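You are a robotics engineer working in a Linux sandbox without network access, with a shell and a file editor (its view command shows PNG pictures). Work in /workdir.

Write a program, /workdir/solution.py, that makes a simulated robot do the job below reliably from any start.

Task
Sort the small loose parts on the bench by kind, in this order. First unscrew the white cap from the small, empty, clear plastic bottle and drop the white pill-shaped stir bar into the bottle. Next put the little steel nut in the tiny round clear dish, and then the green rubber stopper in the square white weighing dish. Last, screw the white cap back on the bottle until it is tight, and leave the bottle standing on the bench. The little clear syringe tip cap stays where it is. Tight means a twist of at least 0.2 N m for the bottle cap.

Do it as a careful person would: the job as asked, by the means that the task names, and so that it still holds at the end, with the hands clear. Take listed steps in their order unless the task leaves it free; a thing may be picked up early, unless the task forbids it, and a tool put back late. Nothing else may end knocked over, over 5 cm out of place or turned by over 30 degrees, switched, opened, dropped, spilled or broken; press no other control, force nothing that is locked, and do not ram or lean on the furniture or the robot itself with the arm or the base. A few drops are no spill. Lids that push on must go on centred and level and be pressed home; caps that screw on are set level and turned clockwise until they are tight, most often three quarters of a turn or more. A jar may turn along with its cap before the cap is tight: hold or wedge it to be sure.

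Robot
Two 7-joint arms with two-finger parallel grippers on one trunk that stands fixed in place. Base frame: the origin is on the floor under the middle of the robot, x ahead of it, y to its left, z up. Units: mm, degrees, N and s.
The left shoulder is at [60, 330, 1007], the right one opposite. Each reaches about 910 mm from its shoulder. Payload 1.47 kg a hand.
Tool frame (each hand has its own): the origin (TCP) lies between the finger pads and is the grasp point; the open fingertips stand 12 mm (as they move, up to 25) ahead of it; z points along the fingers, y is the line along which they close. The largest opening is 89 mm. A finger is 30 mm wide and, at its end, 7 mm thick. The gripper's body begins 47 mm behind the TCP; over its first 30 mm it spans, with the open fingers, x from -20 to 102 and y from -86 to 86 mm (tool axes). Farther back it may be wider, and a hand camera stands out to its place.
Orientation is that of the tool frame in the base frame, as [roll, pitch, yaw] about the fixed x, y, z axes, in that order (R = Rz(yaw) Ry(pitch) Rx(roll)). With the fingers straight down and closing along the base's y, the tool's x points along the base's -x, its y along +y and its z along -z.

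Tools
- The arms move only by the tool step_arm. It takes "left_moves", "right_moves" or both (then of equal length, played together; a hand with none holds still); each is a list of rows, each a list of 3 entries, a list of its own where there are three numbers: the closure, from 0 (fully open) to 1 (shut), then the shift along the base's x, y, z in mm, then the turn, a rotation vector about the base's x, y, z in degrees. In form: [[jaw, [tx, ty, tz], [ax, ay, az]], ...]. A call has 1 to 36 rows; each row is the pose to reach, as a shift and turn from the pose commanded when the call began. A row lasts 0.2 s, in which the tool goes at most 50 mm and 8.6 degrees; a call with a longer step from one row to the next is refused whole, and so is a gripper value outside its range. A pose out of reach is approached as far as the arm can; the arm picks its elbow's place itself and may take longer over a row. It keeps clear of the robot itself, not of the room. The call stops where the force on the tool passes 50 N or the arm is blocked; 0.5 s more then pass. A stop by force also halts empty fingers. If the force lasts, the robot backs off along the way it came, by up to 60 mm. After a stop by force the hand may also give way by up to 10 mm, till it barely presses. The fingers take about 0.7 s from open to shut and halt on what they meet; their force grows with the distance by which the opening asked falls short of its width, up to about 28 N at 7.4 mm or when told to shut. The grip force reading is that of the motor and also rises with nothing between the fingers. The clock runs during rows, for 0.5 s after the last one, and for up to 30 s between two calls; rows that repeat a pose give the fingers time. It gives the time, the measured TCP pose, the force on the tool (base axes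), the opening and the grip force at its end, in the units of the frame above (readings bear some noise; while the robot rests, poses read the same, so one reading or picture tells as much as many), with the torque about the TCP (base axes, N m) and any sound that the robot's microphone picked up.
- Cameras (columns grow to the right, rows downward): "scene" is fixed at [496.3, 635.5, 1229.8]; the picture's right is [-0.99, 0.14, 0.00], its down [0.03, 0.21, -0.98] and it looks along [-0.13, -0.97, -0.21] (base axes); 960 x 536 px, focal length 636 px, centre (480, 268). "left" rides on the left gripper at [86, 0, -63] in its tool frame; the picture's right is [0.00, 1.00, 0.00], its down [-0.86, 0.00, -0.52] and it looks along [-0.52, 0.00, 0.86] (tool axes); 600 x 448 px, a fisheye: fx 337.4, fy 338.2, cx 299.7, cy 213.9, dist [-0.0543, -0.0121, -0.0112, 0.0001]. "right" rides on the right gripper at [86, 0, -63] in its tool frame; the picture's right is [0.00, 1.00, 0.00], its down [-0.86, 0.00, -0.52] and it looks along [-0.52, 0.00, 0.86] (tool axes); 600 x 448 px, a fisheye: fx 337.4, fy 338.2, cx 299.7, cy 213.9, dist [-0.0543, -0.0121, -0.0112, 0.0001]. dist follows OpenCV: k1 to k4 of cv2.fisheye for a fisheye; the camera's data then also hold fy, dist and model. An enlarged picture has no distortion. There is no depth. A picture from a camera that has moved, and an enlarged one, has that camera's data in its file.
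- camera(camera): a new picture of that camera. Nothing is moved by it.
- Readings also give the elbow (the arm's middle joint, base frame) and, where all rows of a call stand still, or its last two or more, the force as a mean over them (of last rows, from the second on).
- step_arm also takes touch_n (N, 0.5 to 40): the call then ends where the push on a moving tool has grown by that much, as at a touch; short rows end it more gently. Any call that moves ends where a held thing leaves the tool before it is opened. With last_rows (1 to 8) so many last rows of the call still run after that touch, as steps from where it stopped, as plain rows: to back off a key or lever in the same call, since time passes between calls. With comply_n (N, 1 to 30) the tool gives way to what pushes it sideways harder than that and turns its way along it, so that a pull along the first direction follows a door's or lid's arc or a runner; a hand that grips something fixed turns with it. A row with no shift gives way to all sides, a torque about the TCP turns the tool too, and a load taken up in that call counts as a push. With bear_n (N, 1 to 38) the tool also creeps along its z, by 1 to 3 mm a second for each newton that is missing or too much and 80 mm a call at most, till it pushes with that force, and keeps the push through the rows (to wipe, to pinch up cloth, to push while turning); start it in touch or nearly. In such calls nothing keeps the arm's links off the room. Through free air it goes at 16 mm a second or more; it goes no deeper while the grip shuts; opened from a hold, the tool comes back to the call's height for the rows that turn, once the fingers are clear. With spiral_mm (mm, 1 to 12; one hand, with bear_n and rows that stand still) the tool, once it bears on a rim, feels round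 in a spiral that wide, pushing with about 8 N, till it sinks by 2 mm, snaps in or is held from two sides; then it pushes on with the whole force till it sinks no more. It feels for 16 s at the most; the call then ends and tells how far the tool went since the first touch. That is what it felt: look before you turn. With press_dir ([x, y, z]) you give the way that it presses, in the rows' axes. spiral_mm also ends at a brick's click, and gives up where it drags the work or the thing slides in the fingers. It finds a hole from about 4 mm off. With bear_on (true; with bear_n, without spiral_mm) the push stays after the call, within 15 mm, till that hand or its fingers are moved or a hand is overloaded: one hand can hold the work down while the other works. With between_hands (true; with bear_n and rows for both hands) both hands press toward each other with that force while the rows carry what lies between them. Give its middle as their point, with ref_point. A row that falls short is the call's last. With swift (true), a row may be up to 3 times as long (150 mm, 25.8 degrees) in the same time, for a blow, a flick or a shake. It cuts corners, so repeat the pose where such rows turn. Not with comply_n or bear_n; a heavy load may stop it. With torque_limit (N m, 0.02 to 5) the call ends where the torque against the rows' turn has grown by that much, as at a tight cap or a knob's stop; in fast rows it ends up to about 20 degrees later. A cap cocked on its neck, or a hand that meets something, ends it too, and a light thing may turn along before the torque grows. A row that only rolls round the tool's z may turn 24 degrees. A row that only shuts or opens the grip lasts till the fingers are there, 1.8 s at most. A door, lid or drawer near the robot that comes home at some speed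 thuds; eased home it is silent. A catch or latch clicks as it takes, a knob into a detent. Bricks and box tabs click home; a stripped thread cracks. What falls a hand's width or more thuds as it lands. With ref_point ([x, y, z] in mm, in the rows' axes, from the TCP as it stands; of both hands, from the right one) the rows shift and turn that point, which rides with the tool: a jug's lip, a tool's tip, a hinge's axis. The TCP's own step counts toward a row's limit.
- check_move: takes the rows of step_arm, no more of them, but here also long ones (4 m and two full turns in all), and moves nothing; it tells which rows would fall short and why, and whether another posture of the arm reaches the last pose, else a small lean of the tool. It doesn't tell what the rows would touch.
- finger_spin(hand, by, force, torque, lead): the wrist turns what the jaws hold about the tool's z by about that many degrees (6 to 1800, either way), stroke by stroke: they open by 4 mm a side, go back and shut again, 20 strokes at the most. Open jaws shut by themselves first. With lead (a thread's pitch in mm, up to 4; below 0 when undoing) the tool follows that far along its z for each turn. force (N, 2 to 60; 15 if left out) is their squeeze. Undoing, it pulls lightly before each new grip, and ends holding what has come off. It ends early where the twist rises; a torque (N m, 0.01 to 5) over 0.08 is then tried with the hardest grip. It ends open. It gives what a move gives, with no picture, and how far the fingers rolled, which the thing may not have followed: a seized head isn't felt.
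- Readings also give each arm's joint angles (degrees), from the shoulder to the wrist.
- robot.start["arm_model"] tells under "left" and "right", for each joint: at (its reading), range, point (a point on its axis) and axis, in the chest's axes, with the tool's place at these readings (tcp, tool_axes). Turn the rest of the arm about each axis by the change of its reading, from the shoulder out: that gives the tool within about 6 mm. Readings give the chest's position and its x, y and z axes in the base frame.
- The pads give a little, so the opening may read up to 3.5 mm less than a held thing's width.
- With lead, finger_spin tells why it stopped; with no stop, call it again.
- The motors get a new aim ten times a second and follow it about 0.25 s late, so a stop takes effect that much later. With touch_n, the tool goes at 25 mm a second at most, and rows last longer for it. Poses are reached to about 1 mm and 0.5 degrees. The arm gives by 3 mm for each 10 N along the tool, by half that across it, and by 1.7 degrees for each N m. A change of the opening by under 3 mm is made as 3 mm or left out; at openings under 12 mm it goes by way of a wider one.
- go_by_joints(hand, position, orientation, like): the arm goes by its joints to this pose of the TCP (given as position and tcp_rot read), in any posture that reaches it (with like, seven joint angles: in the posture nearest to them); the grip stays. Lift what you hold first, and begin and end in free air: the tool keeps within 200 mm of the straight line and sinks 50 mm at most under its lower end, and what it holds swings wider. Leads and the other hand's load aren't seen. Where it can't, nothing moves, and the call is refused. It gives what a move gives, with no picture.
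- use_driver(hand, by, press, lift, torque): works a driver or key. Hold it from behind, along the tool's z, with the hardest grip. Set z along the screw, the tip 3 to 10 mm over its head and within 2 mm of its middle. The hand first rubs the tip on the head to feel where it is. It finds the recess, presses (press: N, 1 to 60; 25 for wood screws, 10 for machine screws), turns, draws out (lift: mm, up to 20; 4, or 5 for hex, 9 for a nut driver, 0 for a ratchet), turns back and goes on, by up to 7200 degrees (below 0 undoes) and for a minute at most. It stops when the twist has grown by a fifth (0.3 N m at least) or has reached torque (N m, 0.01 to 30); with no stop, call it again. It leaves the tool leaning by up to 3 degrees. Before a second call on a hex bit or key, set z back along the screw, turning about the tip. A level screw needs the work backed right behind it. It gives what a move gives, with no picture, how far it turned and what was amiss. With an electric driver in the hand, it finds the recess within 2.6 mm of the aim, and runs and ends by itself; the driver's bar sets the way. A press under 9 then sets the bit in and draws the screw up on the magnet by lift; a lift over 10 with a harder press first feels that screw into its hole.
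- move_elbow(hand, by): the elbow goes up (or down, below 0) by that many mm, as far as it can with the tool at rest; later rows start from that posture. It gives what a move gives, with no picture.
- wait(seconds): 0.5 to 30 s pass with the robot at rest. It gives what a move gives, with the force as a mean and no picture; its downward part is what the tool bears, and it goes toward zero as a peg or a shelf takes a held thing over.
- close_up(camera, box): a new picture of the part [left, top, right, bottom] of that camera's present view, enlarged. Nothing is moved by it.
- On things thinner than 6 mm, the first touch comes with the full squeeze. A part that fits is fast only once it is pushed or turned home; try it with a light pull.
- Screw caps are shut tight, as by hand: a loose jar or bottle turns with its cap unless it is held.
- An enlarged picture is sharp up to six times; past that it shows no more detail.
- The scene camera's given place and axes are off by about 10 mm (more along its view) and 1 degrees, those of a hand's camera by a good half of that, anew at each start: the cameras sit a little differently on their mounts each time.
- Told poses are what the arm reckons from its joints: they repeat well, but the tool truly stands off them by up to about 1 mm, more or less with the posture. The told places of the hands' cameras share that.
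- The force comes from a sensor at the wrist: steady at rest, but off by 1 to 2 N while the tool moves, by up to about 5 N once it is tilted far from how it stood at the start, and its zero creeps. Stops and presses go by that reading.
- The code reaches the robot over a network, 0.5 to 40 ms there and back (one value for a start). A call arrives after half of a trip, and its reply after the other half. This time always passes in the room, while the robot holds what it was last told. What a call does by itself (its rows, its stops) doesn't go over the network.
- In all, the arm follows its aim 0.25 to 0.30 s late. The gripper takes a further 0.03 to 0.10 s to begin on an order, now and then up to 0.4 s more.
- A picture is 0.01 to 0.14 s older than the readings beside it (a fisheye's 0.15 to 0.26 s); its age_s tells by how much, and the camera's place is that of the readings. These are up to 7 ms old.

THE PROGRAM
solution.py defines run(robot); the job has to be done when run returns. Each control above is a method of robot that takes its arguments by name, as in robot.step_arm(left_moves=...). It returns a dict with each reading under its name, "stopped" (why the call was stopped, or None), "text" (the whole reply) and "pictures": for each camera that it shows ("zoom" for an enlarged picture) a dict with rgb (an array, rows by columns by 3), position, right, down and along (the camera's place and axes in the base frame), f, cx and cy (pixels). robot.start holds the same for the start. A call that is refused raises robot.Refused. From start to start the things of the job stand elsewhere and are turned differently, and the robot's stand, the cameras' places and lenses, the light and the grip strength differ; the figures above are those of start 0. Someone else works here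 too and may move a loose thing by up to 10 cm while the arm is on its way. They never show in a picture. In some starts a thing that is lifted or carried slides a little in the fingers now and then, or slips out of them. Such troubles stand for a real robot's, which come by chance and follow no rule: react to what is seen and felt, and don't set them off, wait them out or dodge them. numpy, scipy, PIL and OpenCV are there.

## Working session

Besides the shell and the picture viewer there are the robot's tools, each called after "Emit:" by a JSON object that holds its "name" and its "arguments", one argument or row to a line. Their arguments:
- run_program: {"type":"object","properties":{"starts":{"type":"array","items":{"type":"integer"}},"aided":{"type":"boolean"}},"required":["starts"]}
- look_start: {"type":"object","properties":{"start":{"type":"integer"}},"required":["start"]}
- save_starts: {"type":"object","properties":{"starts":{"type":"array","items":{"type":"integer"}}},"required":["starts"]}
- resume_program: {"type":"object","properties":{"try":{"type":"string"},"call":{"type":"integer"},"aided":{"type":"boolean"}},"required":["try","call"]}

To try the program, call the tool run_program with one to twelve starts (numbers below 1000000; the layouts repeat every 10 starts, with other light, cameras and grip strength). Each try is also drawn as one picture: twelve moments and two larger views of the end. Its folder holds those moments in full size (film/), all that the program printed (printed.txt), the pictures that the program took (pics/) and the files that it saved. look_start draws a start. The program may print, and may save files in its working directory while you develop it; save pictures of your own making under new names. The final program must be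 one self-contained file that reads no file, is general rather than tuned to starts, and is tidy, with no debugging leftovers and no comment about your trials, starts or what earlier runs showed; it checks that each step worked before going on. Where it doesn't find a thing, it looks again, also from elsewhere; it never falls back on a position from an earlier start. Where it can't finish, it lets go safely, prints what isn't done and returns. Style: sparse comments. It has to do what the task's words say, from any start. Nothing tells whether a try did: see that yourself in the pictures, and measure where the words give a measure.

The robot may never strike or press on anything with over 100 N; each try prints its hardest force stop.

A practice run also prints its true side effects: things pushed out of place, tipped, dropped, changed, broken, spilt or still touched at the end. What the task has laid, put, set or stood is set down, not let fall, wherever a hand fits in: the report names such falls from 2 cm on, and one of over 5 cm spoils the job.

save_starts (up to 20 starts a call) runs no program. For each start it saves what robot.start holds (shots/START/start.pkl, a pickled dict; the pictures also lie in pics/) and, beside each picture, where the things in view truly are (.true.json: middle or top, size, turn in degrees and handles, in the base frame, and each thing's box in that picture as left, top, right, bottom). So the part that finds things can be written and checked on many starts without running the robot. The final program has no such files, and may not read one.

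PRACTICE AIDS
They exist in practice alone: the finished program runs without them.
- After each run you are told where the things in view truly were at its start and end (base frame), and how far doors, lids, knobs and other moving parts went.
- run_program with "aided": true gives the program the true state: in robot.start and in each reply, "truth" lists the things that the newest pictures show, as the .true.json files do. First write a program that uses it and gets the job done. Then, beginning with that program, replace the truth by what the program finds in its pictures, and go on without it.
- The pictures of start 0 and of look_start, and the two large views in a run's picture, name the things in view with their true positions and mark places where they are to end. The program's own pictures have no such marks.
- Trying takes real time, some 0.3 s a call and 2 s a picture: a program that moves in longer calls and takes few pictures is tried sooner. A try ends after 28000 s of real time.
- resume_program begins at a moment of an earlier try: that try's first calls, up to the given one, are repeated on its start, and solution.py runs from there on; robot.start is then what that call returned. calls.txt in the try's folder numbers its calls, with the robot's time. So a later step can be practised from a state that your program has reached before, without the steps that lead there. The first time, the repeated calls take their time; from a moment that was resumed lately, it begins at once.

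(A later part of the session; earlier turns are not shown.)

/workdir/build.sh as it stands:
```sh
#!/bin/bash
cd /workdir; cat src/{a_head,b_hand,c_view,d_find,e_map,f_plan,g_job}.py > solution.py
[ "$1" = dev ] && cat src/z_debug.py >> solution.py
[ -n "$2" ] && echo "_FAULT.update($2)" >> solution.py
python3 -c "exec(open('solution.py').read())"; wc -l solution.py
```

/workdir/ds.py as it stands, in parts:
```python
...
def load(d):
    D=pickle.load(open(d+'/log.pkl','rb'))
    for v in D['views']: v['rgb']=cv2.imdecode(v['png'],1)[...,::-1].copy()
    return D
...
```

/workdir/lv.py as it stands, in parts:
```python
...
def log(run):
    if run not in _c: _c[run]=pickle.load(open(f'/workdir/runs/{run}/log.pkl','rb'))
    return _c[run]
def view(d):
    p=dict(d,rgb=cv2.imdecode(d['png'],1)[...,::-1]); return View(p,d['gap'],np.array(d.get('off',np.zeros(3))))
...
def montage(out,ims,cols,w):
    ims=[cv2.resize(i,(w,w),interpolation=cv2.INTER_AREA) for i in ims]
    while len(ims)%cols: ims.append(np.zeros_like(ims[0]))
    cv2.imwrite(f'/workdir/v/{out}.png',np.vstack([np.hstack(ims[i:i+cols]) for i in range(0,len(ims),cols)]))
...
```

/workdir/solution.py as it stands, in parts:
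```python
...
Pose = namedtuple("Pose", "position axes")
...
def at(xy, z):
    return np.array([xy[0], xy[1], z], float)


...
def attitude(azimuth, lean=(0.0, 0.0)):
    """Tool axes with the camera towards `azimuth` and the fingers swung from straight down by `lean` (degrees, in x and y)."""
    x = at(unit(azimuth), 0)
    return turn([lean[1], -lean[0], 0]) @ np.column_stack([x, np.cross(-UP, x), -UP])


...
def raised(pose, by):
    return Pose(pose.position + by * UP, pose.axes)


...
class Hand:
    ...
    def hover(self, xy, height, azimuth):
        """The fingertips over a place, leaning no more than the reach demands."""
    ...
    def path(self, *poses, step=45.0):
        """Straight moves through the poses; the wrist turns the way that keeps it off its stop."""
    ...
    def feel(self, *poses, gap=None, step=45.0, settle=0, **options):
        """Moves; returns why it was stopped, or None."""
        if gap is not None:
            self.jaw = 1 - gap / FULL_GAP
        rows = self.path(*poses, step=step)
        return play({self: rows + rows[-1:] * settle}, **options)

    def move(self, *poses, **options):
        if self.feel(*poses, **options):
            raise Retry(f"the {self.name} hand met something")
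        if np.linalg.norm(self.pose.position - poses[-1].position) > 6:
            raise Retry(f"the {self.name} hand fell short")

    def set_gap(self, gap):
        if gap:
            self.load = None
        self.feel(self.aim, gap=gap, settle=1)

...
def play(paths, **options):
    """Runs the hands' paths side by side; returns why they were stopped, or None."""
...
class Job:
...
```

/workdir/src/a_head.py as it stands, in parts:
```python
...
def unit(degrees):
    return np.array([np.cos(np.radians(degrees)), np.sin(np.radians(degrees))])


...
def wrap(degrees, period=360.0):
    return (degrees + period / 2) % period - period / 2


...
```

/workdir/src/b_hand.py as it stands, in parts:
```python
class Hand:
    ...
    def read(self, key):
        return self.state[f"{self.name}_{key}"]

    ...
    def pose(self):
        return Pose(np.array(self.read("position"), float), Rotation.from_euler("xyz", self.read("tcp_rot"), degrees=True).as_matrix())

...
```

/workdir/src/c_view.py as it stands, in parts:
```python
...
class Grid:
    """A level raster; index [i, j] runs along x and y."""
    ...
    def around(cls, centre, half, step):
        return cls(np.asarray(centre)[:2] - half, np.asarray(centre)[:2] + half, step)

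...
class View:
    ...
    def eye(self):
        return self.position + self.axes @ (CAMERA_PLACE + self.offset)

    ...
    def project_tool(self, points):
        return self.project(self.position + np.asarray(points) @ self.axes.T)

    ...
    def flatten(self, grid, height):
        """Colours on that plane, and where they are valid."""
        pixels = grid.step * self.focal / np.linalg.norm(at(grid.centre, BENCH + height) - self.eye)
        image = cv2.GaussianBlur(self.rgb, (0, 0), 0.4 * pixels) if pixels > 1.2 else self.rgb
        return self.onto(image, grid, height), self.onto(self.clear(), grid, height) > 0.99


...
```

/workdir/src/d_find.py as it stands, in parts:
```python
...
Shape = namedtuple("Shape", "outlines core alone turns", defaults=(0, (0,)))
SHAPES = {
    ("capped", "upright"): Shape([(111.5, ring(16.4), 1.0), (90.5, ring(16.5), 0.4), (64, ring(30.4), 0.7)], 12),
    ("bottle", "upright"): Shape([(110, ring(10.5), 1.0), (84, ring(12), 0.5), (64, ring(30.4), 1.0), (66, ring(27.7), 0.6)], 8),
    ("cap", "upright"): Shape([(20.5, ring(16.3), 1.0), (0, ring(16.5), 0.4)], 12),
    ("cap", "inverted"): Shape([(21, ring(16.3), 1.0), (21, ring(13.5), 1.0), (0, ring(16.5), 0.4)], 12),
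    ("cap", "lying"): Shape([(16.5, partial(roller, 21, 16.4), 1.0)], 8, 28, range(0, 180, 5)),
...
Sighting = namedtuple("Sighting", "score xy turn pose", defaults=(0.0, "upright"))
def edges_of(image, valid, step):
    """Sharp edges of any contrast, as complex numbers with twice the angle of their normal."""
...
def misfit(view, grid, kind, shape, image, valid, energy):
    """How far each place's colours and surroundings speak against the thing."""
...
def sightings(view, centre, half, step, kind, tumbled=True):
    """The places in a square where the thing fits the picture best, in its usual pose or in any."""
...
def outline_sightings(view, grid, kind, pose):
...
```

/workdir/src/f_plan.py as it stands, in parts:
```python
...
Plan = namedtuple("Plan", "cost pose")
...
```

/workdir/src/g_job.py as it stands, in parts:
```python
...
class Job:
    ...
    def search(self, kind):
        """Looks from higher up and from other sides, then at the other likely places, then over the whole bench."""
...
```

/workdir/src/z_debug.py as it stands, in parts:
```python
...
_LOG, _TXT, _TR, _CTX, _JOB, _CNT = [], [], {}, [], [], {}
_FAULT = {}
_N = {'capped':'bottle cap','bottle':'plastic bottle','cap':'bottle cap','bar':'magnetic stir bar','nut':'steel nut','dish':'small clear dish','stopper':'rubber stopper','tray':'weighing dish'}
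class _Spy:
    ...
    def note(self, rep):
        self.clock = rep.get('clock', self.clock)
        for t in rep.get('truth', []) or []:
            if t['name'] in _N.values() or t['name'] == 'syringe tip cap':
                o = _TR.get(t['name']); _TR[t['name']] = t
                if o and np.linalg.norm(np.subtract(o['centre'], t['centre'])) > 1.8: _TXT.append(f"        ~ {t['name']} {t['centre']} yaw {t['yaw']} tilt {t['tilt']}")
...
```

View /workdir/v/araw.png

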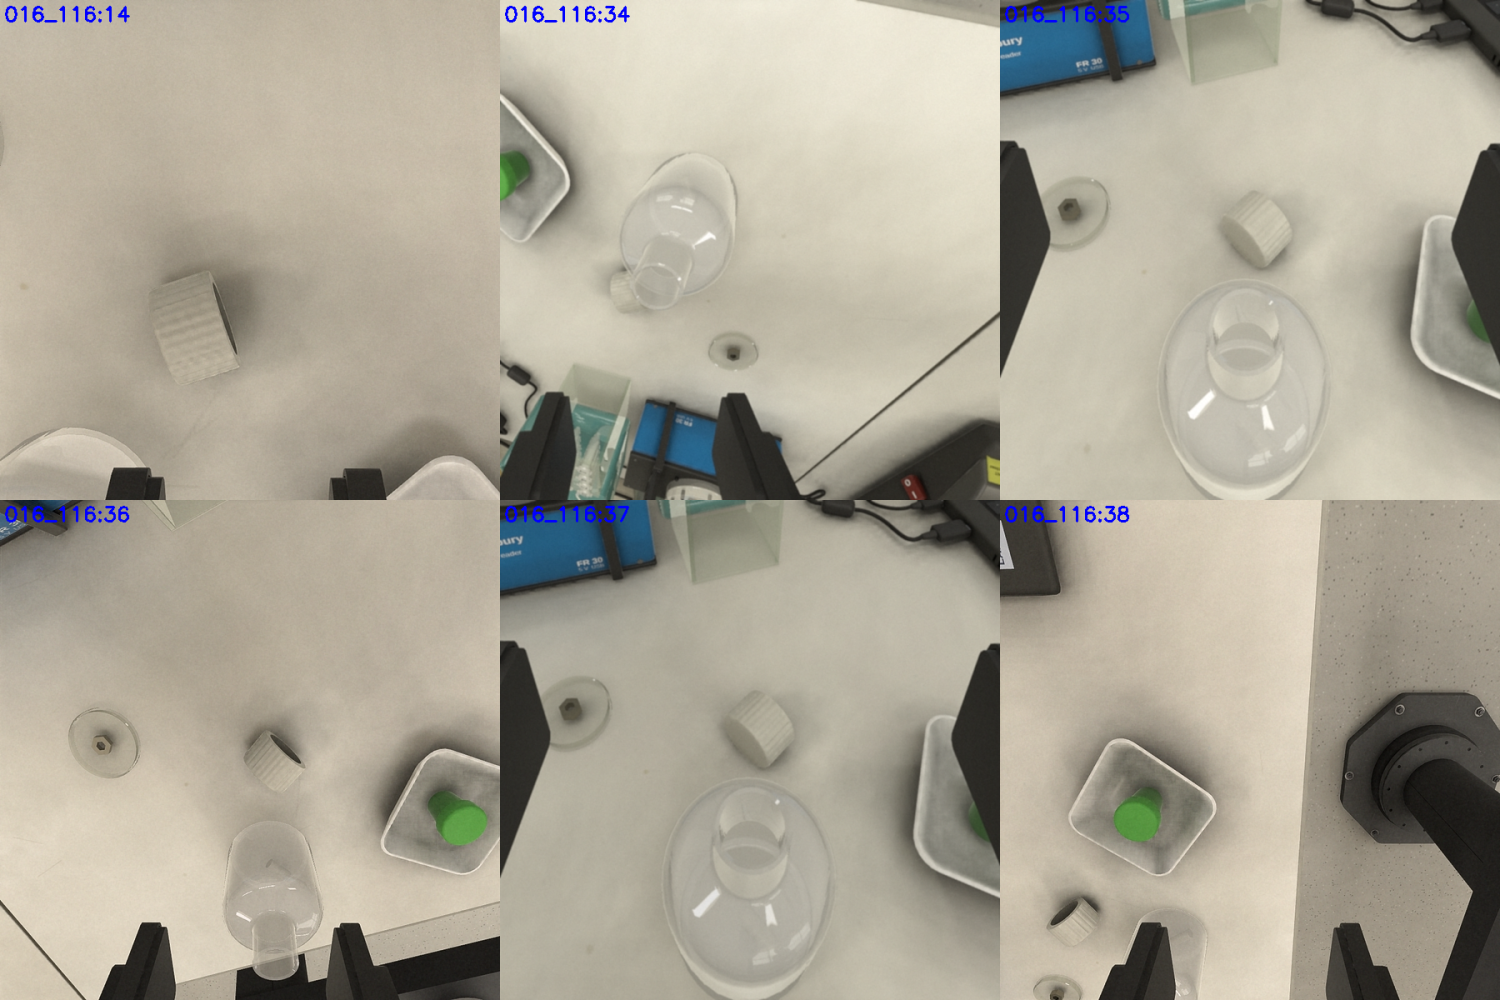

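```bash
cd /workdir && cat > t11.py <<'E'
from lv import *
L=log('016_start116')['views']; t=np.array([628,-197.])
ims=[]
for i in (14,34,35,36,38):
    d=L[i]; v=view(d)
    for st in (0.5,):
        g=Grid.around(t,50,st)
        print(i,v.eye.round(),[(p[:3],round(s.score,2),(s.xy-t).round(1).tolist(),int(s.turn)) for p in ('upright','inverted','lying') for s in outline_sightings(v,g,'cap',p)])
        im,val=v.flatten(g,16.5); e=edges_of(im,val,st); m=misfit(v,g,'cap',SHAPES['cap','lying'],im,val,e[1]); print('  misfit',m[100,100].round(2))
        o=np.clip((im-im.mean())*2.5+150,0,255).astype(np.uint8)[...,::-1].copy(); ims.append(o)
        ims.append(cv2.cvtColor(np.clip(np.abs(e[0])*200,0,255).astype(np.uint8),cv2.COLOR_GRAY2BGR))
montage('a',ims[::2]+ims[1::2],5,300)
E
python3 t11.py
```

```text
14 [ 659. -213. 1187.] [('upr', 0.17, [-5.0, 2.0], 0), ('inv', 0.18, [-5.0, 1.5], 0), ('lyi', 0.15, [-50.0, 30.5], 35), ('lyi', 0.49, [0.5, 0.5], 120), ('lyi', 0.23, [8.5, -20.5], 120)]
  misfit -0.0
34 [ 475. -159. 1123.] [('upr', 0.16, [-44.0, 22.5], 0), ('upr', 0.35, [-12.0, 17.5], 0), ('inv', 0.29, [-13.0, 19.5], 0), ('lyi', 0.2, [-40.0, -5.0], 75), ('lyi', 0.29, [-30.0, 21.5], 170), ('lyi', 0.38, [-14.0, 18.5], 5), ('lyi', 0.2, [-2.5, -1.0], 115)]
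  misfit 0.04
35 [ 507. -156. 1171.] [('upr', 0.27, [-40.0, 17.5], 0), ('upr', 0.26, [-5.0, 0.0], 0), ('inv', 0.26, [-41.5, 19.5], 0), ('inv', 0.24, [-3.5, -2.5], 0), ('lyi', 0.25, [-41.0, 20.0], 165), ('lyi', 0.21, [-26.0, -18.5], 35), ('lyi', 0.17, [-10.0, 19.0], 120), ('lyi', 0.48, [1.0, 0.0], 120)]
  misfit 0.02
36 [ 702. -212. 1153.] [('upr', 0.21, [-9.0, 2.5], 0), ('inv', 0.22, [-5.0, 1.5], 0), ('lyi', 0.17, [-50.0, 25.5], 10), ('lyi', 0.43, [0.0, 1.0], 120), ('lyi', 0.19, [10.0, -19.5], 120)]
  misfit 0.0
38 [ 485. -401. 1153.] [('upr', 0.21, [1.0, 3.5], 0), ('inv', 0.21, [3.5, 3.5], 0), ('lyi', 0.43, [-1.0, -0.5], 125), ('lyi', 0.19, [12.0, -18.0], 125), ('lyi', 0.17, [24.5, -37.5], 70)]
  misfit 0.01
```

View /workdir/v/a.png

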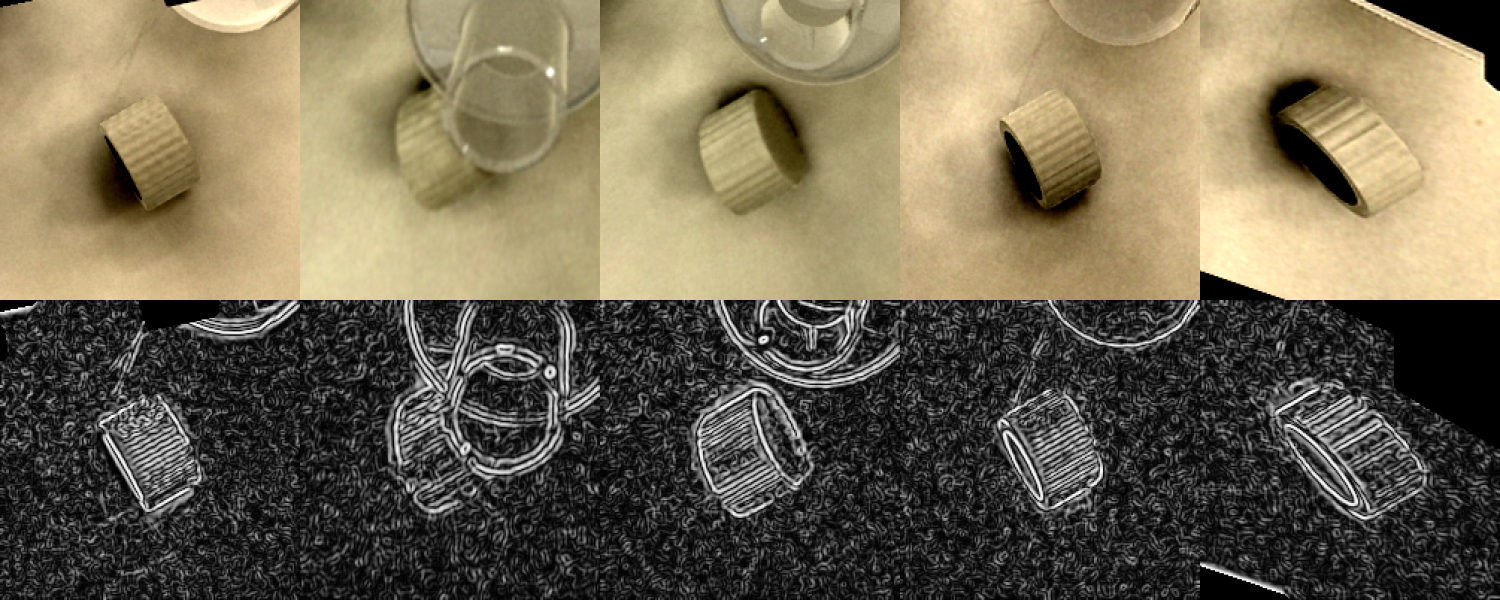

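```bash
cd /workdir
cat > sub.py <<'E'
def sub(p,old,new,n=1):
    p=p if '/' in p or p.endswith('.sh') else 'src/'+p+'.py'
    s=open(p).read(); assert s.count(old)>=1,(p,old); open(p,'w').write(s.replace(old,new,n))
E
python3 - <<'E'
from sub import sub
sub('d_find','''# outlines: (height''','''def ribs(length, radius, _slope):
    """Lines along x all over the top of a lying cylinder."""
    points = np.add.outer(np.linspace(-0.4, 0.4, 20) * length, np.linspace(-0.7j, 0.7j, 30) * radius).ravel()
    return points, np.full(len(points), 1j)


# outlines: (height''')
sub('d_find','Shape([(16.5, partial(roller, 21, 16.4), 1.0)], 8, 28,','Shape([(16.5, partial(roller, 21, 16.4), 1.0), (31, partial(ribs, 21, 16.4), 0.5)], 8, 28,')
sub('f_plan','''                askew = kind == "cap" and not grip.flips and axes[2, 2] > -0.999
                yield Plan(0.3 * shallow + 0.6 * askew''','''                unwanted = kind == "cap" and (axes[:2, 0] @ unit(seen.turn) < 0 if seen.pose == "lying" else not grip.flips and axes[2, 2] > -0.999)
                yield Plan(0.3 * shallow + 0.6 * unwanted''')
sub('g_job','''        self.things[kind] = best
''','''        self.things[kind] = best._replace(turn=before.turn + wrap(best.turn - before.turn, 180))
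''')
sub('g_job','''        expected = self.things[kind].xy if around is None else around
''','''        before = self.things.get(kind, Sighting(0, around))
        expected = before.xy if around is None else around
''')
sub('z_debug','''                s = self.things.get(a[1]);''','''                if a[1] == 'cap' and _FAULT.get('flip') and 'flip' not in _CNT and r is not None: self.things['cap'] = self.things['cap']._replace(pose='inverted')
                s = self.things.get(a[1]);''')
sub('z_debug','''            if name == 'survey':''','''            if name == 'pick' and a[1] == 'cap': _CNT['flip'] = 1
            if name == 'survey':''')
sub('z_debug','''            self.note(rep); self.n += 1
''','''            self.note(rep); self.n += 1
            for hand in _JOB[0].hands if _JOB and n == 'step_arm' else ():
                t = [t for t in rep.get('truth', []) if hand.load and t['name'] == _N[hand.load.kind]]
                if t and rep[hand.name + '_finger_gap'] > 2:
                    o = Rotation.from_euler('xyz', rep[hand.name + '_tcp_rot'], degrees=True).as_matrix().T @ (np.array(t[0]['centre']) - rep[hand.name + '_position'])
                    b = _CNT.setdefault(id(hand.load), [o, hand.load])
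                    if np.linalg.norm(o - b[0]) > 1.9: _TXT.append(f'!!! SLID {hand.load.kind} {(o - b[0]).round(1)}'); b[0] = o
''')
E
./build.sh dev "{'flip':1}"; python3 - <<'E'
import os; os.chdir('/workdir')
from lv import *
L=log('016_start116')['views']; t=np.array([628,-197.])
for i in (14,34,35,36,38):
    d=L[i]; v=view(d); half=d['half']+17
    print(i,[(s.pose[:3],round(s.score,2),(s.xy-t).round(1).tolist(),int(s.turn)) for s in sightings(v,d['exp'] if i!=35 else t,half+20,np.clip(half/220,.4,.6),'cap')[:3]])
E
```

```text
1277 solution.py
14 [('lyi', 0.39, [0.2, 0.9], 120), ('lyi', 0.23, [81.8, 60.1], 10), ('lyi', 0.22, [-53.0, 37.3], 10)]
34 [('upr', 0.39, [-11.8, 17.8], 0), ('upr', 0.3, [22.8, 88.3], 0), ('upr', 0.23, [-44.1, 23.0], 0)]
35 [('upr', 0.39, [-55.0, 22.2], 0), ('lyi', 0.38, [1.0, -0.2], 120), ('upr', 0.33, [-46.2, 21.0], 0)]
36 [('lyi', 0.32, [-1.2, 2.5], 120), ('upr', 0.28, [41.5, 93.7], 0), ('lyi', 0.26, [-140.9, -111.3], 90)]
38 [('upr', 0.26, [-98.6, -97.8], 0), ('lyi', 0.26, [-183.4, -228.8], 0), ('upr', 0.25, [-64.5, -126.6], 0)]
```

Emit:
{"name": "run_program", "arguments": {
  "starts": [119,120,121],
  "aided": true
}}

```text
start 119: the program ran to its end; ended at 460 s after 244 calls; force stops 0; side effects: clear bottle/cap tipped; picture: runs/017_start119/film.png
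truly, at the start (base frame, mm): plastic bottle middle [434.0, -252.0, 954.0], turned 175.0 degrees; magnetic stir bar middle [581.0, -19.0, 904.0], turned -152.0 degrees; steel nut middle [479.0, 464.0, 902.0], turned -92.0 degrees; small clear dish middle [537.0, 93.0, 903.0], turned -115.0 degrees; rubber stopper middle [444.0, 26.0, 918.0], turned -32.0 degrees; weighing dish middle [587.0, -199.0, 913.0], turned 97.0 degrees; tube cap middle [491.0, 360.0, 993.0], turned -110.0 degrees; bottle cap middle [434.0, -252.0, 1002.0], turned 175.0 degrees; syringe tip cap middle [540.0, 178.0, 908.0], turned -90.0 degrees; sample tube middle [491.0, 360.0, 948.0], turned -110.0 degrees; run key middle [664.0, 271.0, 945.0], slid to -0.0 (shut 0.0, open 2.0)
truly, at the end (base frame, mm): plastic bottle middle [438.0, -255.0, 954.0], turned 172.0 degrees; magnetic stir bar middle [421.0, -258.0, 908.0], turned 10.0 degrees; steel nut middle [537.0, 93.0, 906.0], turned -170.0 degrees; small clear dish middle [537.0, 93.0, 903.0], turned -115.0 degrees; rubber stopper middle [588.0, -199.0, 922.0], turned -32.0 degrees; weighing dish middle [587.0, -199.0, 913.0], turned 97.0 degrees; tube cap middle [491.0, 360.0, 993.0], turned -110.0 degrees; sample tube middle [491.0, 360.0, 948.0], turned -110.0 degrees; glass beaker middle [558.0, 413.0, 945.0], turned -115.0 degrees; tweezers arm middle [465.0, -530.0, 905.0], turned to -0.0 degrees (shut 0.0, open 3.0); tweezers middle [465.0, -538.0, 901.0], turned -93.0 degrees; bottle cap middle [467.0, -387.0, 917.0], turned 110.0 degrees; rate key middle [664.0, 343.0, 945.0], slid to -0.0 (shut 0.0, open 2.0); volume key middle [664.0, 319.0, 945.0], slid to -0.0 (shut 0.0, open 2.0); stop key middle [664.0, 295.0, 945.0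], slid to -0.0 (shut 0.0, open 2.0); syringe tip cap middle [540.0, 178.0, 908.0], turned -90.0 degrees
truly, parts that move: run key slides from 0 (shut) to 2 (open) mm: -0 at the start, -0 to -0 on the way, -0 at the end; tweezers arm turns from 0 (shut) to 3 (open) degrees: -0 at the start, -0 to -0 on the way, -0 at the end; rate key slides from 0 (shut) to 2 (open) mm: -0 at the start, -0 to -0 on the way, -0 at the end; volume key slides from 0 (shut) to 2 (open) mm: -0 at the start, -0 to -0 on the way, -0 at the end; stop key slides from 0 (shut) to 2 (open) mm: -0 at the start, -0 to -0 on the way, -0 at the end; microtube lid turns from 0 (shut) to 130 (open) degrees: -0 at the start, -0 to -0 on the way, -0 at the end; microtube lid turns from 0 (shut) to 130 (open) degrees: -0 at the start, -0 to -0 on the way, -0 at the end; microtube lid turns from 0 (shut) to 130 (open) degrees: -0 at the start, -0 to -0 on the way, -0 at the end
the cap is out of the right hand's reach; trying again
the cap is out of the left hand's reach; trying again
the cap is out of the left hand's reach; trying again
the cap is out of the left hand's reach; trying again
the cap is out of the left hand's reach; trying again
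the cap is out of the left hand's reach; trying again
the cap is out of the left hand's reach; trying again
the cap is out of the left hand's reach; trying again
Stopped, as too many tries. Not done: screw the cap back on.

start 120: the program ran to its end; ended at 394 s after 247 calls; force stops 0; side effects: none; picture: runs/017_start120/film.png
truly, at the start (base frame, mm): plastic bottle middle [449.0, -271.0, 954.0], turned 160.0 degrees; magnetic stir bar middle [540.0, -90.0, 904.0], turned -4.0 degrees; steel nut middle [561.0, 76.0, 902.0], turned 168.0 degrees; small clear dish middle [500.0, 31.0, 903.0], turned -115.0 degrees; rubber stopper middle [597.0, -102.0, 918.0], turned 109.0 degrees; weighing dish middle [511.0, -171.0, 913.0], turned -82.0 degrees; syringe tip cap middle [540.0, 128.0, 908.0], turned -90.0 degrees; bottle cap middle [449.0, -271.0, 1002.0], turned 160.0 degrees; pump power switch middle [700.0, 108.0, 932.0], turned to 12.0 degrees (shut -12.0, open 12.0); buffer line middle [791.0, -43.0, 1027.0]; tube fitting middle [757.0, -76.0, 999.0], turned -89.0 degrees; tube fitting middle [757.0, -93.0, 999.0], turned -89.0 degrees; splash shield middle [767.0, -51.0, 999.0], turned -89.0 degrees; tube cap middle [491.0, 310.0, 993.0], turned -110.0 degrees; run key middle [664.0, 221.0, 945.0], slid to -0.0 (shut 0.0, open 2.0); buffer stopcock middle [814.0, 50.0, 1014.0], turned to 0.0 degrees (shut 0.0, open 90.0)
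truly, at the end (base frame, mm): plastic bottle middle [450.0, -272.0, 954.0], turned 160.0 degrees; magnetic stir bar middle [443.0, -271.0, 913.0], turned -23.0 degrees; steel nut middle [501.0, 31.0, 906.0], turned -154.0 degrees; small clear dish middle [500.0, 31.0, 903.0], turned -115.0 degrees; rubber stopper middle [509.0, -171.0, 922.0], turned 109.0 degrees; weighing dish middle [511.0, -171.0, 913.0], turned -82.0 degrees; tube cap middle [491.0, 310.0, 993.0], turned -110.0 degrees; sample tube middle [491.0, 310.0, 948.0], turned -110.0 degrees; glass beaker middle [558.0, 363.0, 945.0], turned -115.0 degrees; bottle cap middle [450.0, -272.0, 1002.0], turned -22.0 degrees; tweezers arm middle [465.0, -580.0, 905.0], turned to -0.0 degrees (shut 0.0, open 3.0); tweezers middle [465.0, -588.0, 901.0], turned -93.0 degrees; rate key middle [664.0, 293.0, 945.0], slid to -0.0 (shut 0.0, open 2.0); volume key middle [664.0, 269.0, 945.0], slid to -0.0 (shut 0.0, open 2.0); stop key middle [664.0, 245.0, 945.0], slid to -0.0 (shut 0.0, open 2.0); run key middle [664.0, 221.0, 945.0], slid to -0.0 (shut 0.0, open 2.0)
truly, parts that move: pump power switch turns from -12 (shut) to 12 (open) degrees: 12 at the start, 12 to 12 on the way, 12 at the end; run key slides from 0 (shut) to 2 (open) mm: -0 at the start, -0 to -0 on the way, -0 at the end; buffer stopcock turns from 0 (shut) to 90 (open) degrees: 0 at the start, 0 to 0 on the way, 0 at the end; tweezers arm turns from 0 (shut) to 3 (open) degrees: -0 at the start, -0 to -0 on the way, -0 at the end; rate key slides from 0 (shut) to 2 (open) mm: -0 at the start, -0 to -0 on the way, -0 at the end; volume key slides from 0 (shut) to 2 (open) mm: -0 at the start, -0 to -0 on the way, -0 at the end; stop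 key slides from 0 (shut) to 2 (open) mm: -0 at the start, -0 to -0 on the way, -0 at the end; microtube lid turns from 0 (shut) to 130 (open) degrees: -0 at the start, -0 to -0 on the way, -0 at the end
it found no way there; nothing moved; trying again

start 121: the program ran to its end; ended at 280 s after 148 calls; force stops 0; side effects: none; picture: runs/017_start121/film.png
truly, at the start (base frame, mm): plastic bottle middle [591.0, -176.0, 954.0], turned -67.0 degrees; magnetic stir bar middle [492.0, 177.0, 904.0], turned -110.0 degrees; steel nut middle [476.0, 334.0, 902.0], turned -66.0 degrees; small clear dish middle [489.0, -194.0, 903.0], turned 52.0 degrees; rubber stopper middle [477.0, -118.0, 918.0], turned 153.0 degrees; weighing dish middle [514.0, -293.0, 913.0], turned 99.0 degrees; tube cap middle [491.0, 260.0, 993.0], turned -110.0 degrees; bottle cap middle [591.0, -176.0, 1002.0], turned -67.0 degrees; sample tube middle [491.0, 260.0, 948.0], turned -110.0 degrees; syringe tip cap middle [540.0, 78.0, 908.0], turned -90.0 degrees; glass beaker middle [558.0, 313.0, 945.0], turned -115.0 degrees; run key middle [664.0, 171.0, 945.0], slid to -0.0 (shut 0.0, open 2.0); stop key middle [664.0, 195.0, 945.0], slid to -0.0 (shut 0.0, open 2.0); volume key middle [664.0, 219.0, 945.0], slid to -0.0 (shut 0.0, open 2.0); rate key middle [664.0, 243.0, 945.0], slid to -0.0 (shut 0.0, open 2.0); microtube middle [712.0, -247.0, 989.0], turned -12.0 degrees
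truly, at the end (base frame, mm): plastic bottle middle [591.0, -177.0, 954.0], turned -67.0 degrees; magnetic stir bar middle [605.0, -185.0, 908.0], turned 142.0 degrees; steel nut middle [490.0, -256.0, 905.0], turned -13.0 degrees; small clear dish middle [489.0, -194.0, 903.0], turned 51.0 degrees; rubber stopper middle [477.0, -118.0, 918.0], turned 153.0 degrees; weighing dish middle [514.0, -293.0, 913.0], turned 99.0 degrees; tube cap middle [491.0, 260.0, 993.0], turned -110.0 degrees; sample tube middle [491.0, 260.0, 948.0], turned -110.0 degrees; glass beaker middle [558.0, 313.0, 945.0], turned -115.0 degrees; tweezers arm middle [465.0, -630.0, 905.0], turned to -0.0 degrees (shut 0.0, open 3.0); tweezers middle [465.0, -638.0, 901.0], turned -92.0 degrees; rate key middle [664.0, 243.0, 945.0], slid to -0.0 (shut 0.0, open 2.0); measuring cup middle [692.0, 455.0, 919.0], turned -90.0 degrees; volume key middle [664.0, 219.0, 945.0], slid to -0.0 (shut 0.0, open 2.0); stop key middle [664.0, 195.0, 945.0], slid to -0.0 (shut 0.0, open 2.0); z key middle [648.0, -535.0, 918.0], slid to -0.0 (shut 0.0, open 1.0)
truly, parts that move: run key slides from 0 (shut) to 2 (open) mm: -0 at the start, -0 to -0 on the way, -0 at the end; stop key slides from 0 (shut) to 2 (open) mm: -0 at the start, -0 to -0 on the way, -0 at the end; volume key slides from 0 (shut) to 2 (open) mm: -0 at the start, -0 to -0 on the way, -0 at the end; rate key slides from 0 (shut) to 2 (open) mm: -0 at the start, -0 to -0 on the way, -0 at the end; tweezers arm turns from 0 (shut) to 3 (open) degrees: -0 at the start, -0 to -0 on the way, -0 at the end; z key slides from 0 (shut) to 1 (open) mm: -0 at the start, -0 to -0 on the way, -0 at the end; microtube lid turns from 0 (shut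) to 130 (open) degrees: -0 at the start, -0 to -0 on the way, -0 at the end; microtube lid turns from 0 (shut) to 130 (open) degrees: -0 at the start, -0 to -0 on the way, -0 at the end
the nut slipped out; trying again
the nut has moved; trying again
the nut has moved; trying again
the nut has moved; trying again
the nut has moved; trying again
the nut has moved; trying again
the nut has moved; trying again
the nut has moved; trying again
Stopped, as too many tries. Not done: put the nut in the clear dish; put the stopper in the weighing dish; screw the cap back on.
```

```bash
cd /workdir && python3 dg.py 017_start121 017_start120; grep -A12 -B8 "slipped" runs/017_start121/trace.txt | cut -c1-130; echo; sed -n '/^pick(r,cap)/,$p' runs/017_start120/trace.txt | grep "^[a-z!]\|#\|~" | cut -c1-110 | head -50
```

```text
== 017_start120 calls 246 capped.48 bar.53 bottle.34 nut.45 dish.50 stopper.66 tray.57 cap.36
== 017_start121 calls 148 capped.40 bar.52 bottle.50 nut.39 dish.66
   96 !!! SLID nut [-0.9  1.4  1. ]
   99 set_down(l,dish) MOVED ~ steel nut [490.0, -256.0, 905.0] yaw -13.0 tilt 90
   99 !!! the nut slipped out
  #22 sight(r,nut) half 110 -> NONE
   109 !!! the nut has moved
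  #24 sight(r,nut) half 110 -> NONE
   115 !!! the nut has moved
  #26 sight(r,nut) half 110 -> NONE
   121 !!! the nut has moved
  #28 sight(r,nut) half 110 -> NONE
   127 !!! the nut has moved
  #30 sight(r,nut) half 110 -> NONE
   133 !!! the nut has moved
  #32 sight(r,nut) half 110 -> NONE
   ... 3 more
    95 t172.8 st l [477.8, 99.0, 1084.2] az7 ln5 g12.0 F[0.1, -0.1, -0.1] Tz-0.01   
        ~ steel nut [470.0, 97.0, 1059.0] yaw 172.0 tilt 9
    96 t177.4 st l [487.9, -187.5, 1084.6] az-140 ln10 g12.0 F[0.0, -0.1, 0.2] Tz-0.01   
        ~ steel nut [498.0, -184.0, 1059.0] yaw 25.0 tilt 10
!!! SLID nut [-0.9  1.4  1. ]
  #20 sight(l,dish) half 110 -> moved 3.7 score 0.66 [ 488.2 -193.2] upright turn 0 err [-0.8  0.8]
    99 t180.1 st l [481.7, -197.7, 982.9] az-140 ln0 g0.0 F[0.1, -0.1, 0.4] Tz-0.01  stopped in row 4 (left hand): the held thing 
        ~ steel nut [490.0, -256.0, 905.0] yaw -13.0 tilt 90
!!! the nut slipped out
recover()
    100 t181.5 st l [481.6, -197.8, 982.9] az-140 ln0 g23.9 F[0.0, -0.1, 0.4] Tz-0.01   
    101 t184.0 st l [478.3, -194.0, 1084.5] az-140 ln10 g23.9 F[-0.4, -0.8, 0.3] Tz0.01   
put(nut,dish)
search(nut)
    102 t187.4 st l [379.8, 400.3, 1149.7] az-90 ln0 g23.9 F[0.0, -0.1, 0.5] Tz-0.01   
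    103 t190.5 st r [432.2, -212.3, 1086.7] az17 ln25 g21.6 F[0.4, 0.1, -0.1] Tz-0.01   
  #21 sight(r,nut) half 60 -> moved 60.7 score 0.39 [ 493.2 -257.3] upright turn 0 err [ 3.2 -1.3]
pick(r,nut)
    106 t197.7 st r [493.2, -257.2, 1084.9] az-70 ln0 g25.6 F[0.1, 0.1, -0.3] Tz-0.01   
  #22 sight(r,nut) half 110 -> NONE
search(nut)

pick(r,cap)
  #30 sight(r,cap) half 110 -> moved 2.8 score 0.71 [ 570.9 -300.8] inverted turn 0 err [-2.1 -0.8]
  #31 sight(r,cap) half 110 -> moved 1.4 score 0.64 [ 571.1 -299.4] inverted turn 0 err [-1.9  0.6]
  #32 sight(r,cap) half 30 -> moved 1.8 score 0.64 [ 572.9 -299.2] inverted turn 0 err [-0.1  0.8]
        ~ bottle cap [329.0, -500.0, 1157.0] yaw -177.0 tilt 28
set_down(r)
        ~ bottle cap [465.0, -388.0, 986.0] yaw 120.0 tilt 90
        ~ bottle cap [465.0, -388.0, 934.0] yaw 120.0 tilt 90
        ~ bottle cap [465.0, -388.0, 916.0] yaw 120.0 tilt 90
        ~ bottle cap [466.0, -390.0, 917.0] yaw 120.0 tilt 90
pick(r,cap)
  #33 sight(r,cap) half 110 -> moved 1.6 score 0.46 [ 463.8 -389.2] lying turn 30 err [-2.2  0.8]
  #34 sight(r,cap) half 110 -> moved 5.3 score 0.55 [ 468.6 -391.3] lying turn 30 err [ 2.6 -1.3]
  #35 sight(r,cap) half 30 -> moved 1.9 score 0.36 [ 469.2 -389.5] lying turn 30 err [3.2 0.5]
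set_down(r)
        ~ bottle cap [467.0, -387.0, 1067.0] yaw -147.0 tilt 62
        ~ bottle cap [463.0, -389.0, 984.0] yaw -94.0 tilt 1
        ~ bottle cap [463.0, -390.0, 932.0] yaw -94.0 tilt 1
        ~ bottle cap [462.0, -390.0, 914.0] yaw -94.0 tilt 0
        ~ bottle cap [462.0, -392.0, 910.0] yaw -95.0 tilt 0
pick(r,cap)
  #36 sight(r,cap) half 110 -> moved 2.7 score 0.68 [ 460.3 -390.4] upright turn 0 err [-1.7  1.6]
  #37 sight(r,cap) half 30 -> moved 2.0 score 0.57 [ 461.7 -391.8] upright turn 0 err [-0.3  0.2]
hold_bottle(bottle)
        ~ bottle cap [330.0, -500.0, 1159.0] yaw -35.0 tilt 0
  #38 sight(l,bottle) half 40 -> moved 0.6 score 0.49 [ 451.7 -270.6] upright turn 0 err [ 1.7 -0.6]
over_bottle(bottle)
        ~ bottle cap [452.0, -270.0, 1080.0] yaw -117.0 tilt 0
  #39 sight(r,bottle) half 12 -> moved 2.3 score 0.34 [ 449.5 -270. ] upright turn 0 err [-1.5  1. ]
        ~ bottle cap [450.0, -270.0, 1033.0] yaw -117.0 tilt 0
        ~ bottle cap [450.0, -270.0, 1019.0] yaw -117.0 tilt 0
        ~ bottle cap [450.0, -271.0, 1005.0] yaw -117.0 tilt 0
tighten()
  #40 sight(r,capped) half 40 -> moved 0.3 score 0.57 [ 449.7 -270.2] upright turn 0 err [-0.3  1.8]
let_go_safely()
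real 782
```

```bash
cd /workdir && cat > t12.py <<'E'
import glob,re,sys
kind=sys.argv[1]; nm={'nut':'steel nut','bar':'magnetic stir bar'}[kind]
for r in sorted(sum([glob.glob(f'runs/{a}*') for a in sys.argv[2:]],[])):
    L=open(r+'/trace.txt').read().split('\n')
    for i,l in enumerate(L):
        if re.match(rf'pick\(.,{kind}\)',l):
            j=i+1
            while not re.match(r'[a-z!]',L[j]) : j+=1
            k=j+1
            while not re.match(r'[a-z]|!!! the',L[k]): k+=1
            m=re.search(r'\[(.*?)\] az(\S+) ln(\S+) g(\S+)',L[j-1])
            if not m or float(m[4])>15: continue
            z=[(float(re.search(r', ([\d.]+)\]',L[q-1])[1])-float(re.search(r', ([\d.]+)\]',L[q])[1]),re.search(r'ln(\S+)',L[q-1])[1],re.search(r'tilt (\S+)',L[q])[1]) for q in range(j,k) if '~ '+nm in L[q] and ' st ' in L[q-1]]
            print(r[5:8],r[14:],'z',m[1].split(',')[2],'ln',m[3],'g',m[4],' '.join(f'{a:.1f}/{b}/{c}' for a,b,c in z[:4]),'SLIP' if 'slipped' in L[k] else '')
E
python3 t12.py nut 013 014 015 016 017
```

```text
013 0 z  926.0 ln 0 g 12.2 22.7/0/0 23.0/0/0 22.5/0/0 22.7/0/0 
014 101 z  925.9 ln 0 g 12.2 25.4/6/6 24.1/12/12 25.3/0/0 25.4/0/0 
014 102 z  926.4 ln 0 g 10.6 23.7/0/0 23.4/0/1 23.6/0/1 24.2/0/1 
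014 103 z  926.0 ln 0 g 10.9 20.8/18/18 23.1/4/4 23.2/4/4 23.1/4/4 
014 105 z  925.5 ln 0 g 12.4 22.6/0/0 23.1/0/0 22.9/0/0 23.0/0/0 
014 107 z  925.9 ln 0 g 12.0 23.0/0/0 23.7/0/0 24.0/0/0 22.9/0/0 
014 108 z  926.1 ln 0 g 10.9 22.6/4/3 23.2/0/1 23.0/4/3 23.2/0/1 
014 109 z  926.0 ln 0 g 12.0 25.2/0/0 178.6/0/82 SLIP
015 106 z  925.1 ln 0 g 10.9 22.0/6/6 22.8/0/0 22.2/0/0 23.0/0/0 
015 108 z  928.9 ln 20 g 12.3 24.7/2/18 25.2/0/19 25.4/0/19 25.1/0/19 
015 109 z  926.1 ln 4 g 11.2 182.2/0/178 SLIP
015 109 z  929.2 ln 20 g 10.8 25.6/0/158 83.3/0/93 SLIP
015 110 z  925.0 ln 0 g 12.2 22.2/0/1 22.8/0/1 22.7/0/1 22.6/0/1 
015 111 z  926.5 ln 4 g 12.0 24.9/6/9 23.6/12/12 24.6/0/4 24.9/0/4 
015 112 z  925.0 ln 0 g 11.9 22.1/0/0 22.6/0/1 22.1/0/0 22.5/0/0 
015 113 z  929.0 ln 20 g 12.2 25.6/7/22 177.5/11/33 SLIP
015 113 z  925.2 ln 0 g 11.2 21.8/16/162 22.1/8/170 22.4/8/171 22.6/8/171 
015 114 z  925.7 ln 0 g 12.0 22.7/0/1 22.4/0/1 23.1/0/1 22.8/0/1 
016 116 z  925.1 ln 0 g 12.0 21.2/6/5 22.2/1/0 22.7/1/0 22.8/0/1 
017 119 z  927.0 ln 4 g 10.9 24.5/0/4 24.7/0/4 24.4/0/4 24.9/0/4 
017 120 z  925.3 ln 0 g 12.5 22.9/0/0 23.0/0/0 22.4/0/0 22.3/0/0 
017 121 z  927.1 ln 4 g 12.0 25.2/5/9 25.6/10/10 77.9/0/90 SLIP
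```

```bash
cd /workdir && python3 - <<'E'
from lv import *
L=log('017_start121')['views']; ims=[]
for run,i in (('017_start121',20),('015_start109',23),('015_start108',21),('015_start110',21)):
    d=log(run)['views'][i]; v=view(d); u=v.project_tool([0,0,22]); r=v.focal*0.14
    M=np.array([[r/250,0,u[0]-r],[0,r/250,u[1]-r]])
    im=cv2.warpAffine(cv2.imdecode(d['png'],1),M,(500,500),flags=cv2.WARP_INVERSE_MAP|cv2.INTER_CUBIC)
    ims.append((255*(im/255.)**.6).astype(np.uint8)); print(d['name'],d['gap'],u)
montage('a',ims,4,400)
E
```

```text
dish 12.0 [215.94851934 542.93987023]
dish 10.8 [301.93356061 525.80984679]
dish 12.3 [303.35087247 559.56814356]
dish 12.2 [306.08934313 525.32736823]
```

View /workdir/v/a.png

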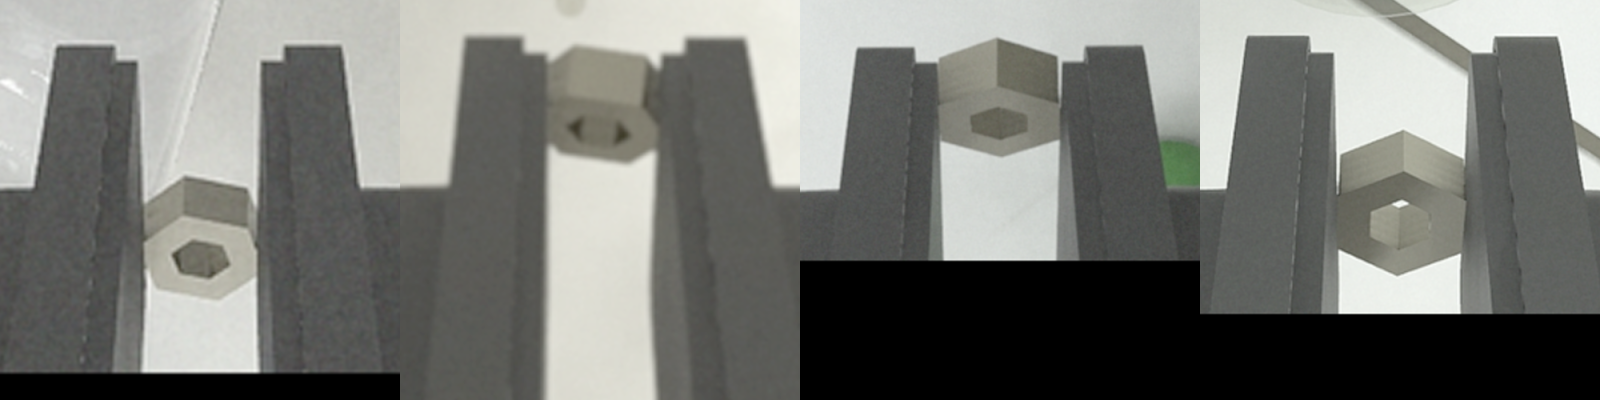

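```bash
cd /workdir && cat > src/x_nut.py <<'E'


def run(robot):
    job = Job(robot); h = job.left; st = h.state; out = open('nut.txt', 'w')
    def truth():
        st.update(robot.wait(seconds=0.5))
        for rep in (st, robot.camera(camera='left')):
            t = [t for t in rep.get('truth', []) if t['name'] == 'steel nut']
            if t: return t[0]
    play({hand: hand.path(Pose(np.array([380.0, 380.0 * hand.side, 1220]), hand.aim.axes), hand.home) for hand in job.hands})
    h.move(h.hover([540, 100], 160, 0), gap=26)
    rs = np.random.RandomState(int(abs(robot.start['left_position'][0]) * 10))
    trials = list(product((0, 1, 1.8), (0, 30), (0, 8))); rs.shuffle(trials)
    for up, ang, ask in trials:
        t = truth()
        if not t or 20 < t['tilt'] < 160 or not 430 < t['centre'][0] < 610: print('lost', t and t['centre'], file=out); break
        xy = np.array(t['centre'][:2]); az = wrap(t['yaw'] + ang, 60) - 60
        h.move(Pose(at(xy, 950), attitude(az)), gap=26); h.move(Pose(at(xy, 931), attitude(az)))
        h.feel(Pose(at(xy, 921), attitude(az)), touch_n=2); z0 = h.aim.position[2]
        h.move(raised(h.aim, 0.4 + up)); h.feel(h.aim, gap=ask, settle=1); h.feel(h.aim, settle=2); base = h.aim; g0 = h.gap; log = []
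        for k in range(3):
            top = raised(base, 9)
            h.feel(top, Pose(top.position + [0, 25, 0], attitude(az + 20)), Pose(top.position + [0, -15, 0], attitude(az - 20)), top, raised(top, 40), top, top, top)
            t = truth(); log.append(f"{h.gap}/{h.pose.position[2] - t['centre'][2]:.0f}/{t['tilt']}" if t else '?')
            if h.gap < max(6, ask + 1): break
        print(f'up {up} ang {ang} ask {ask} z {z0:.1f} g {g0} F {h.read("grasp_force")}', *log, file=out, flush=True)
        h.feel(raised(base, 1)); h.set_gap(26); h.move(raised(base, 30))
E
cat src/{a_head,b_hand,c_view,d_find,e_map,f_plan,g_job,x_nut}.py > solution.py
```

```text
(no output)
```

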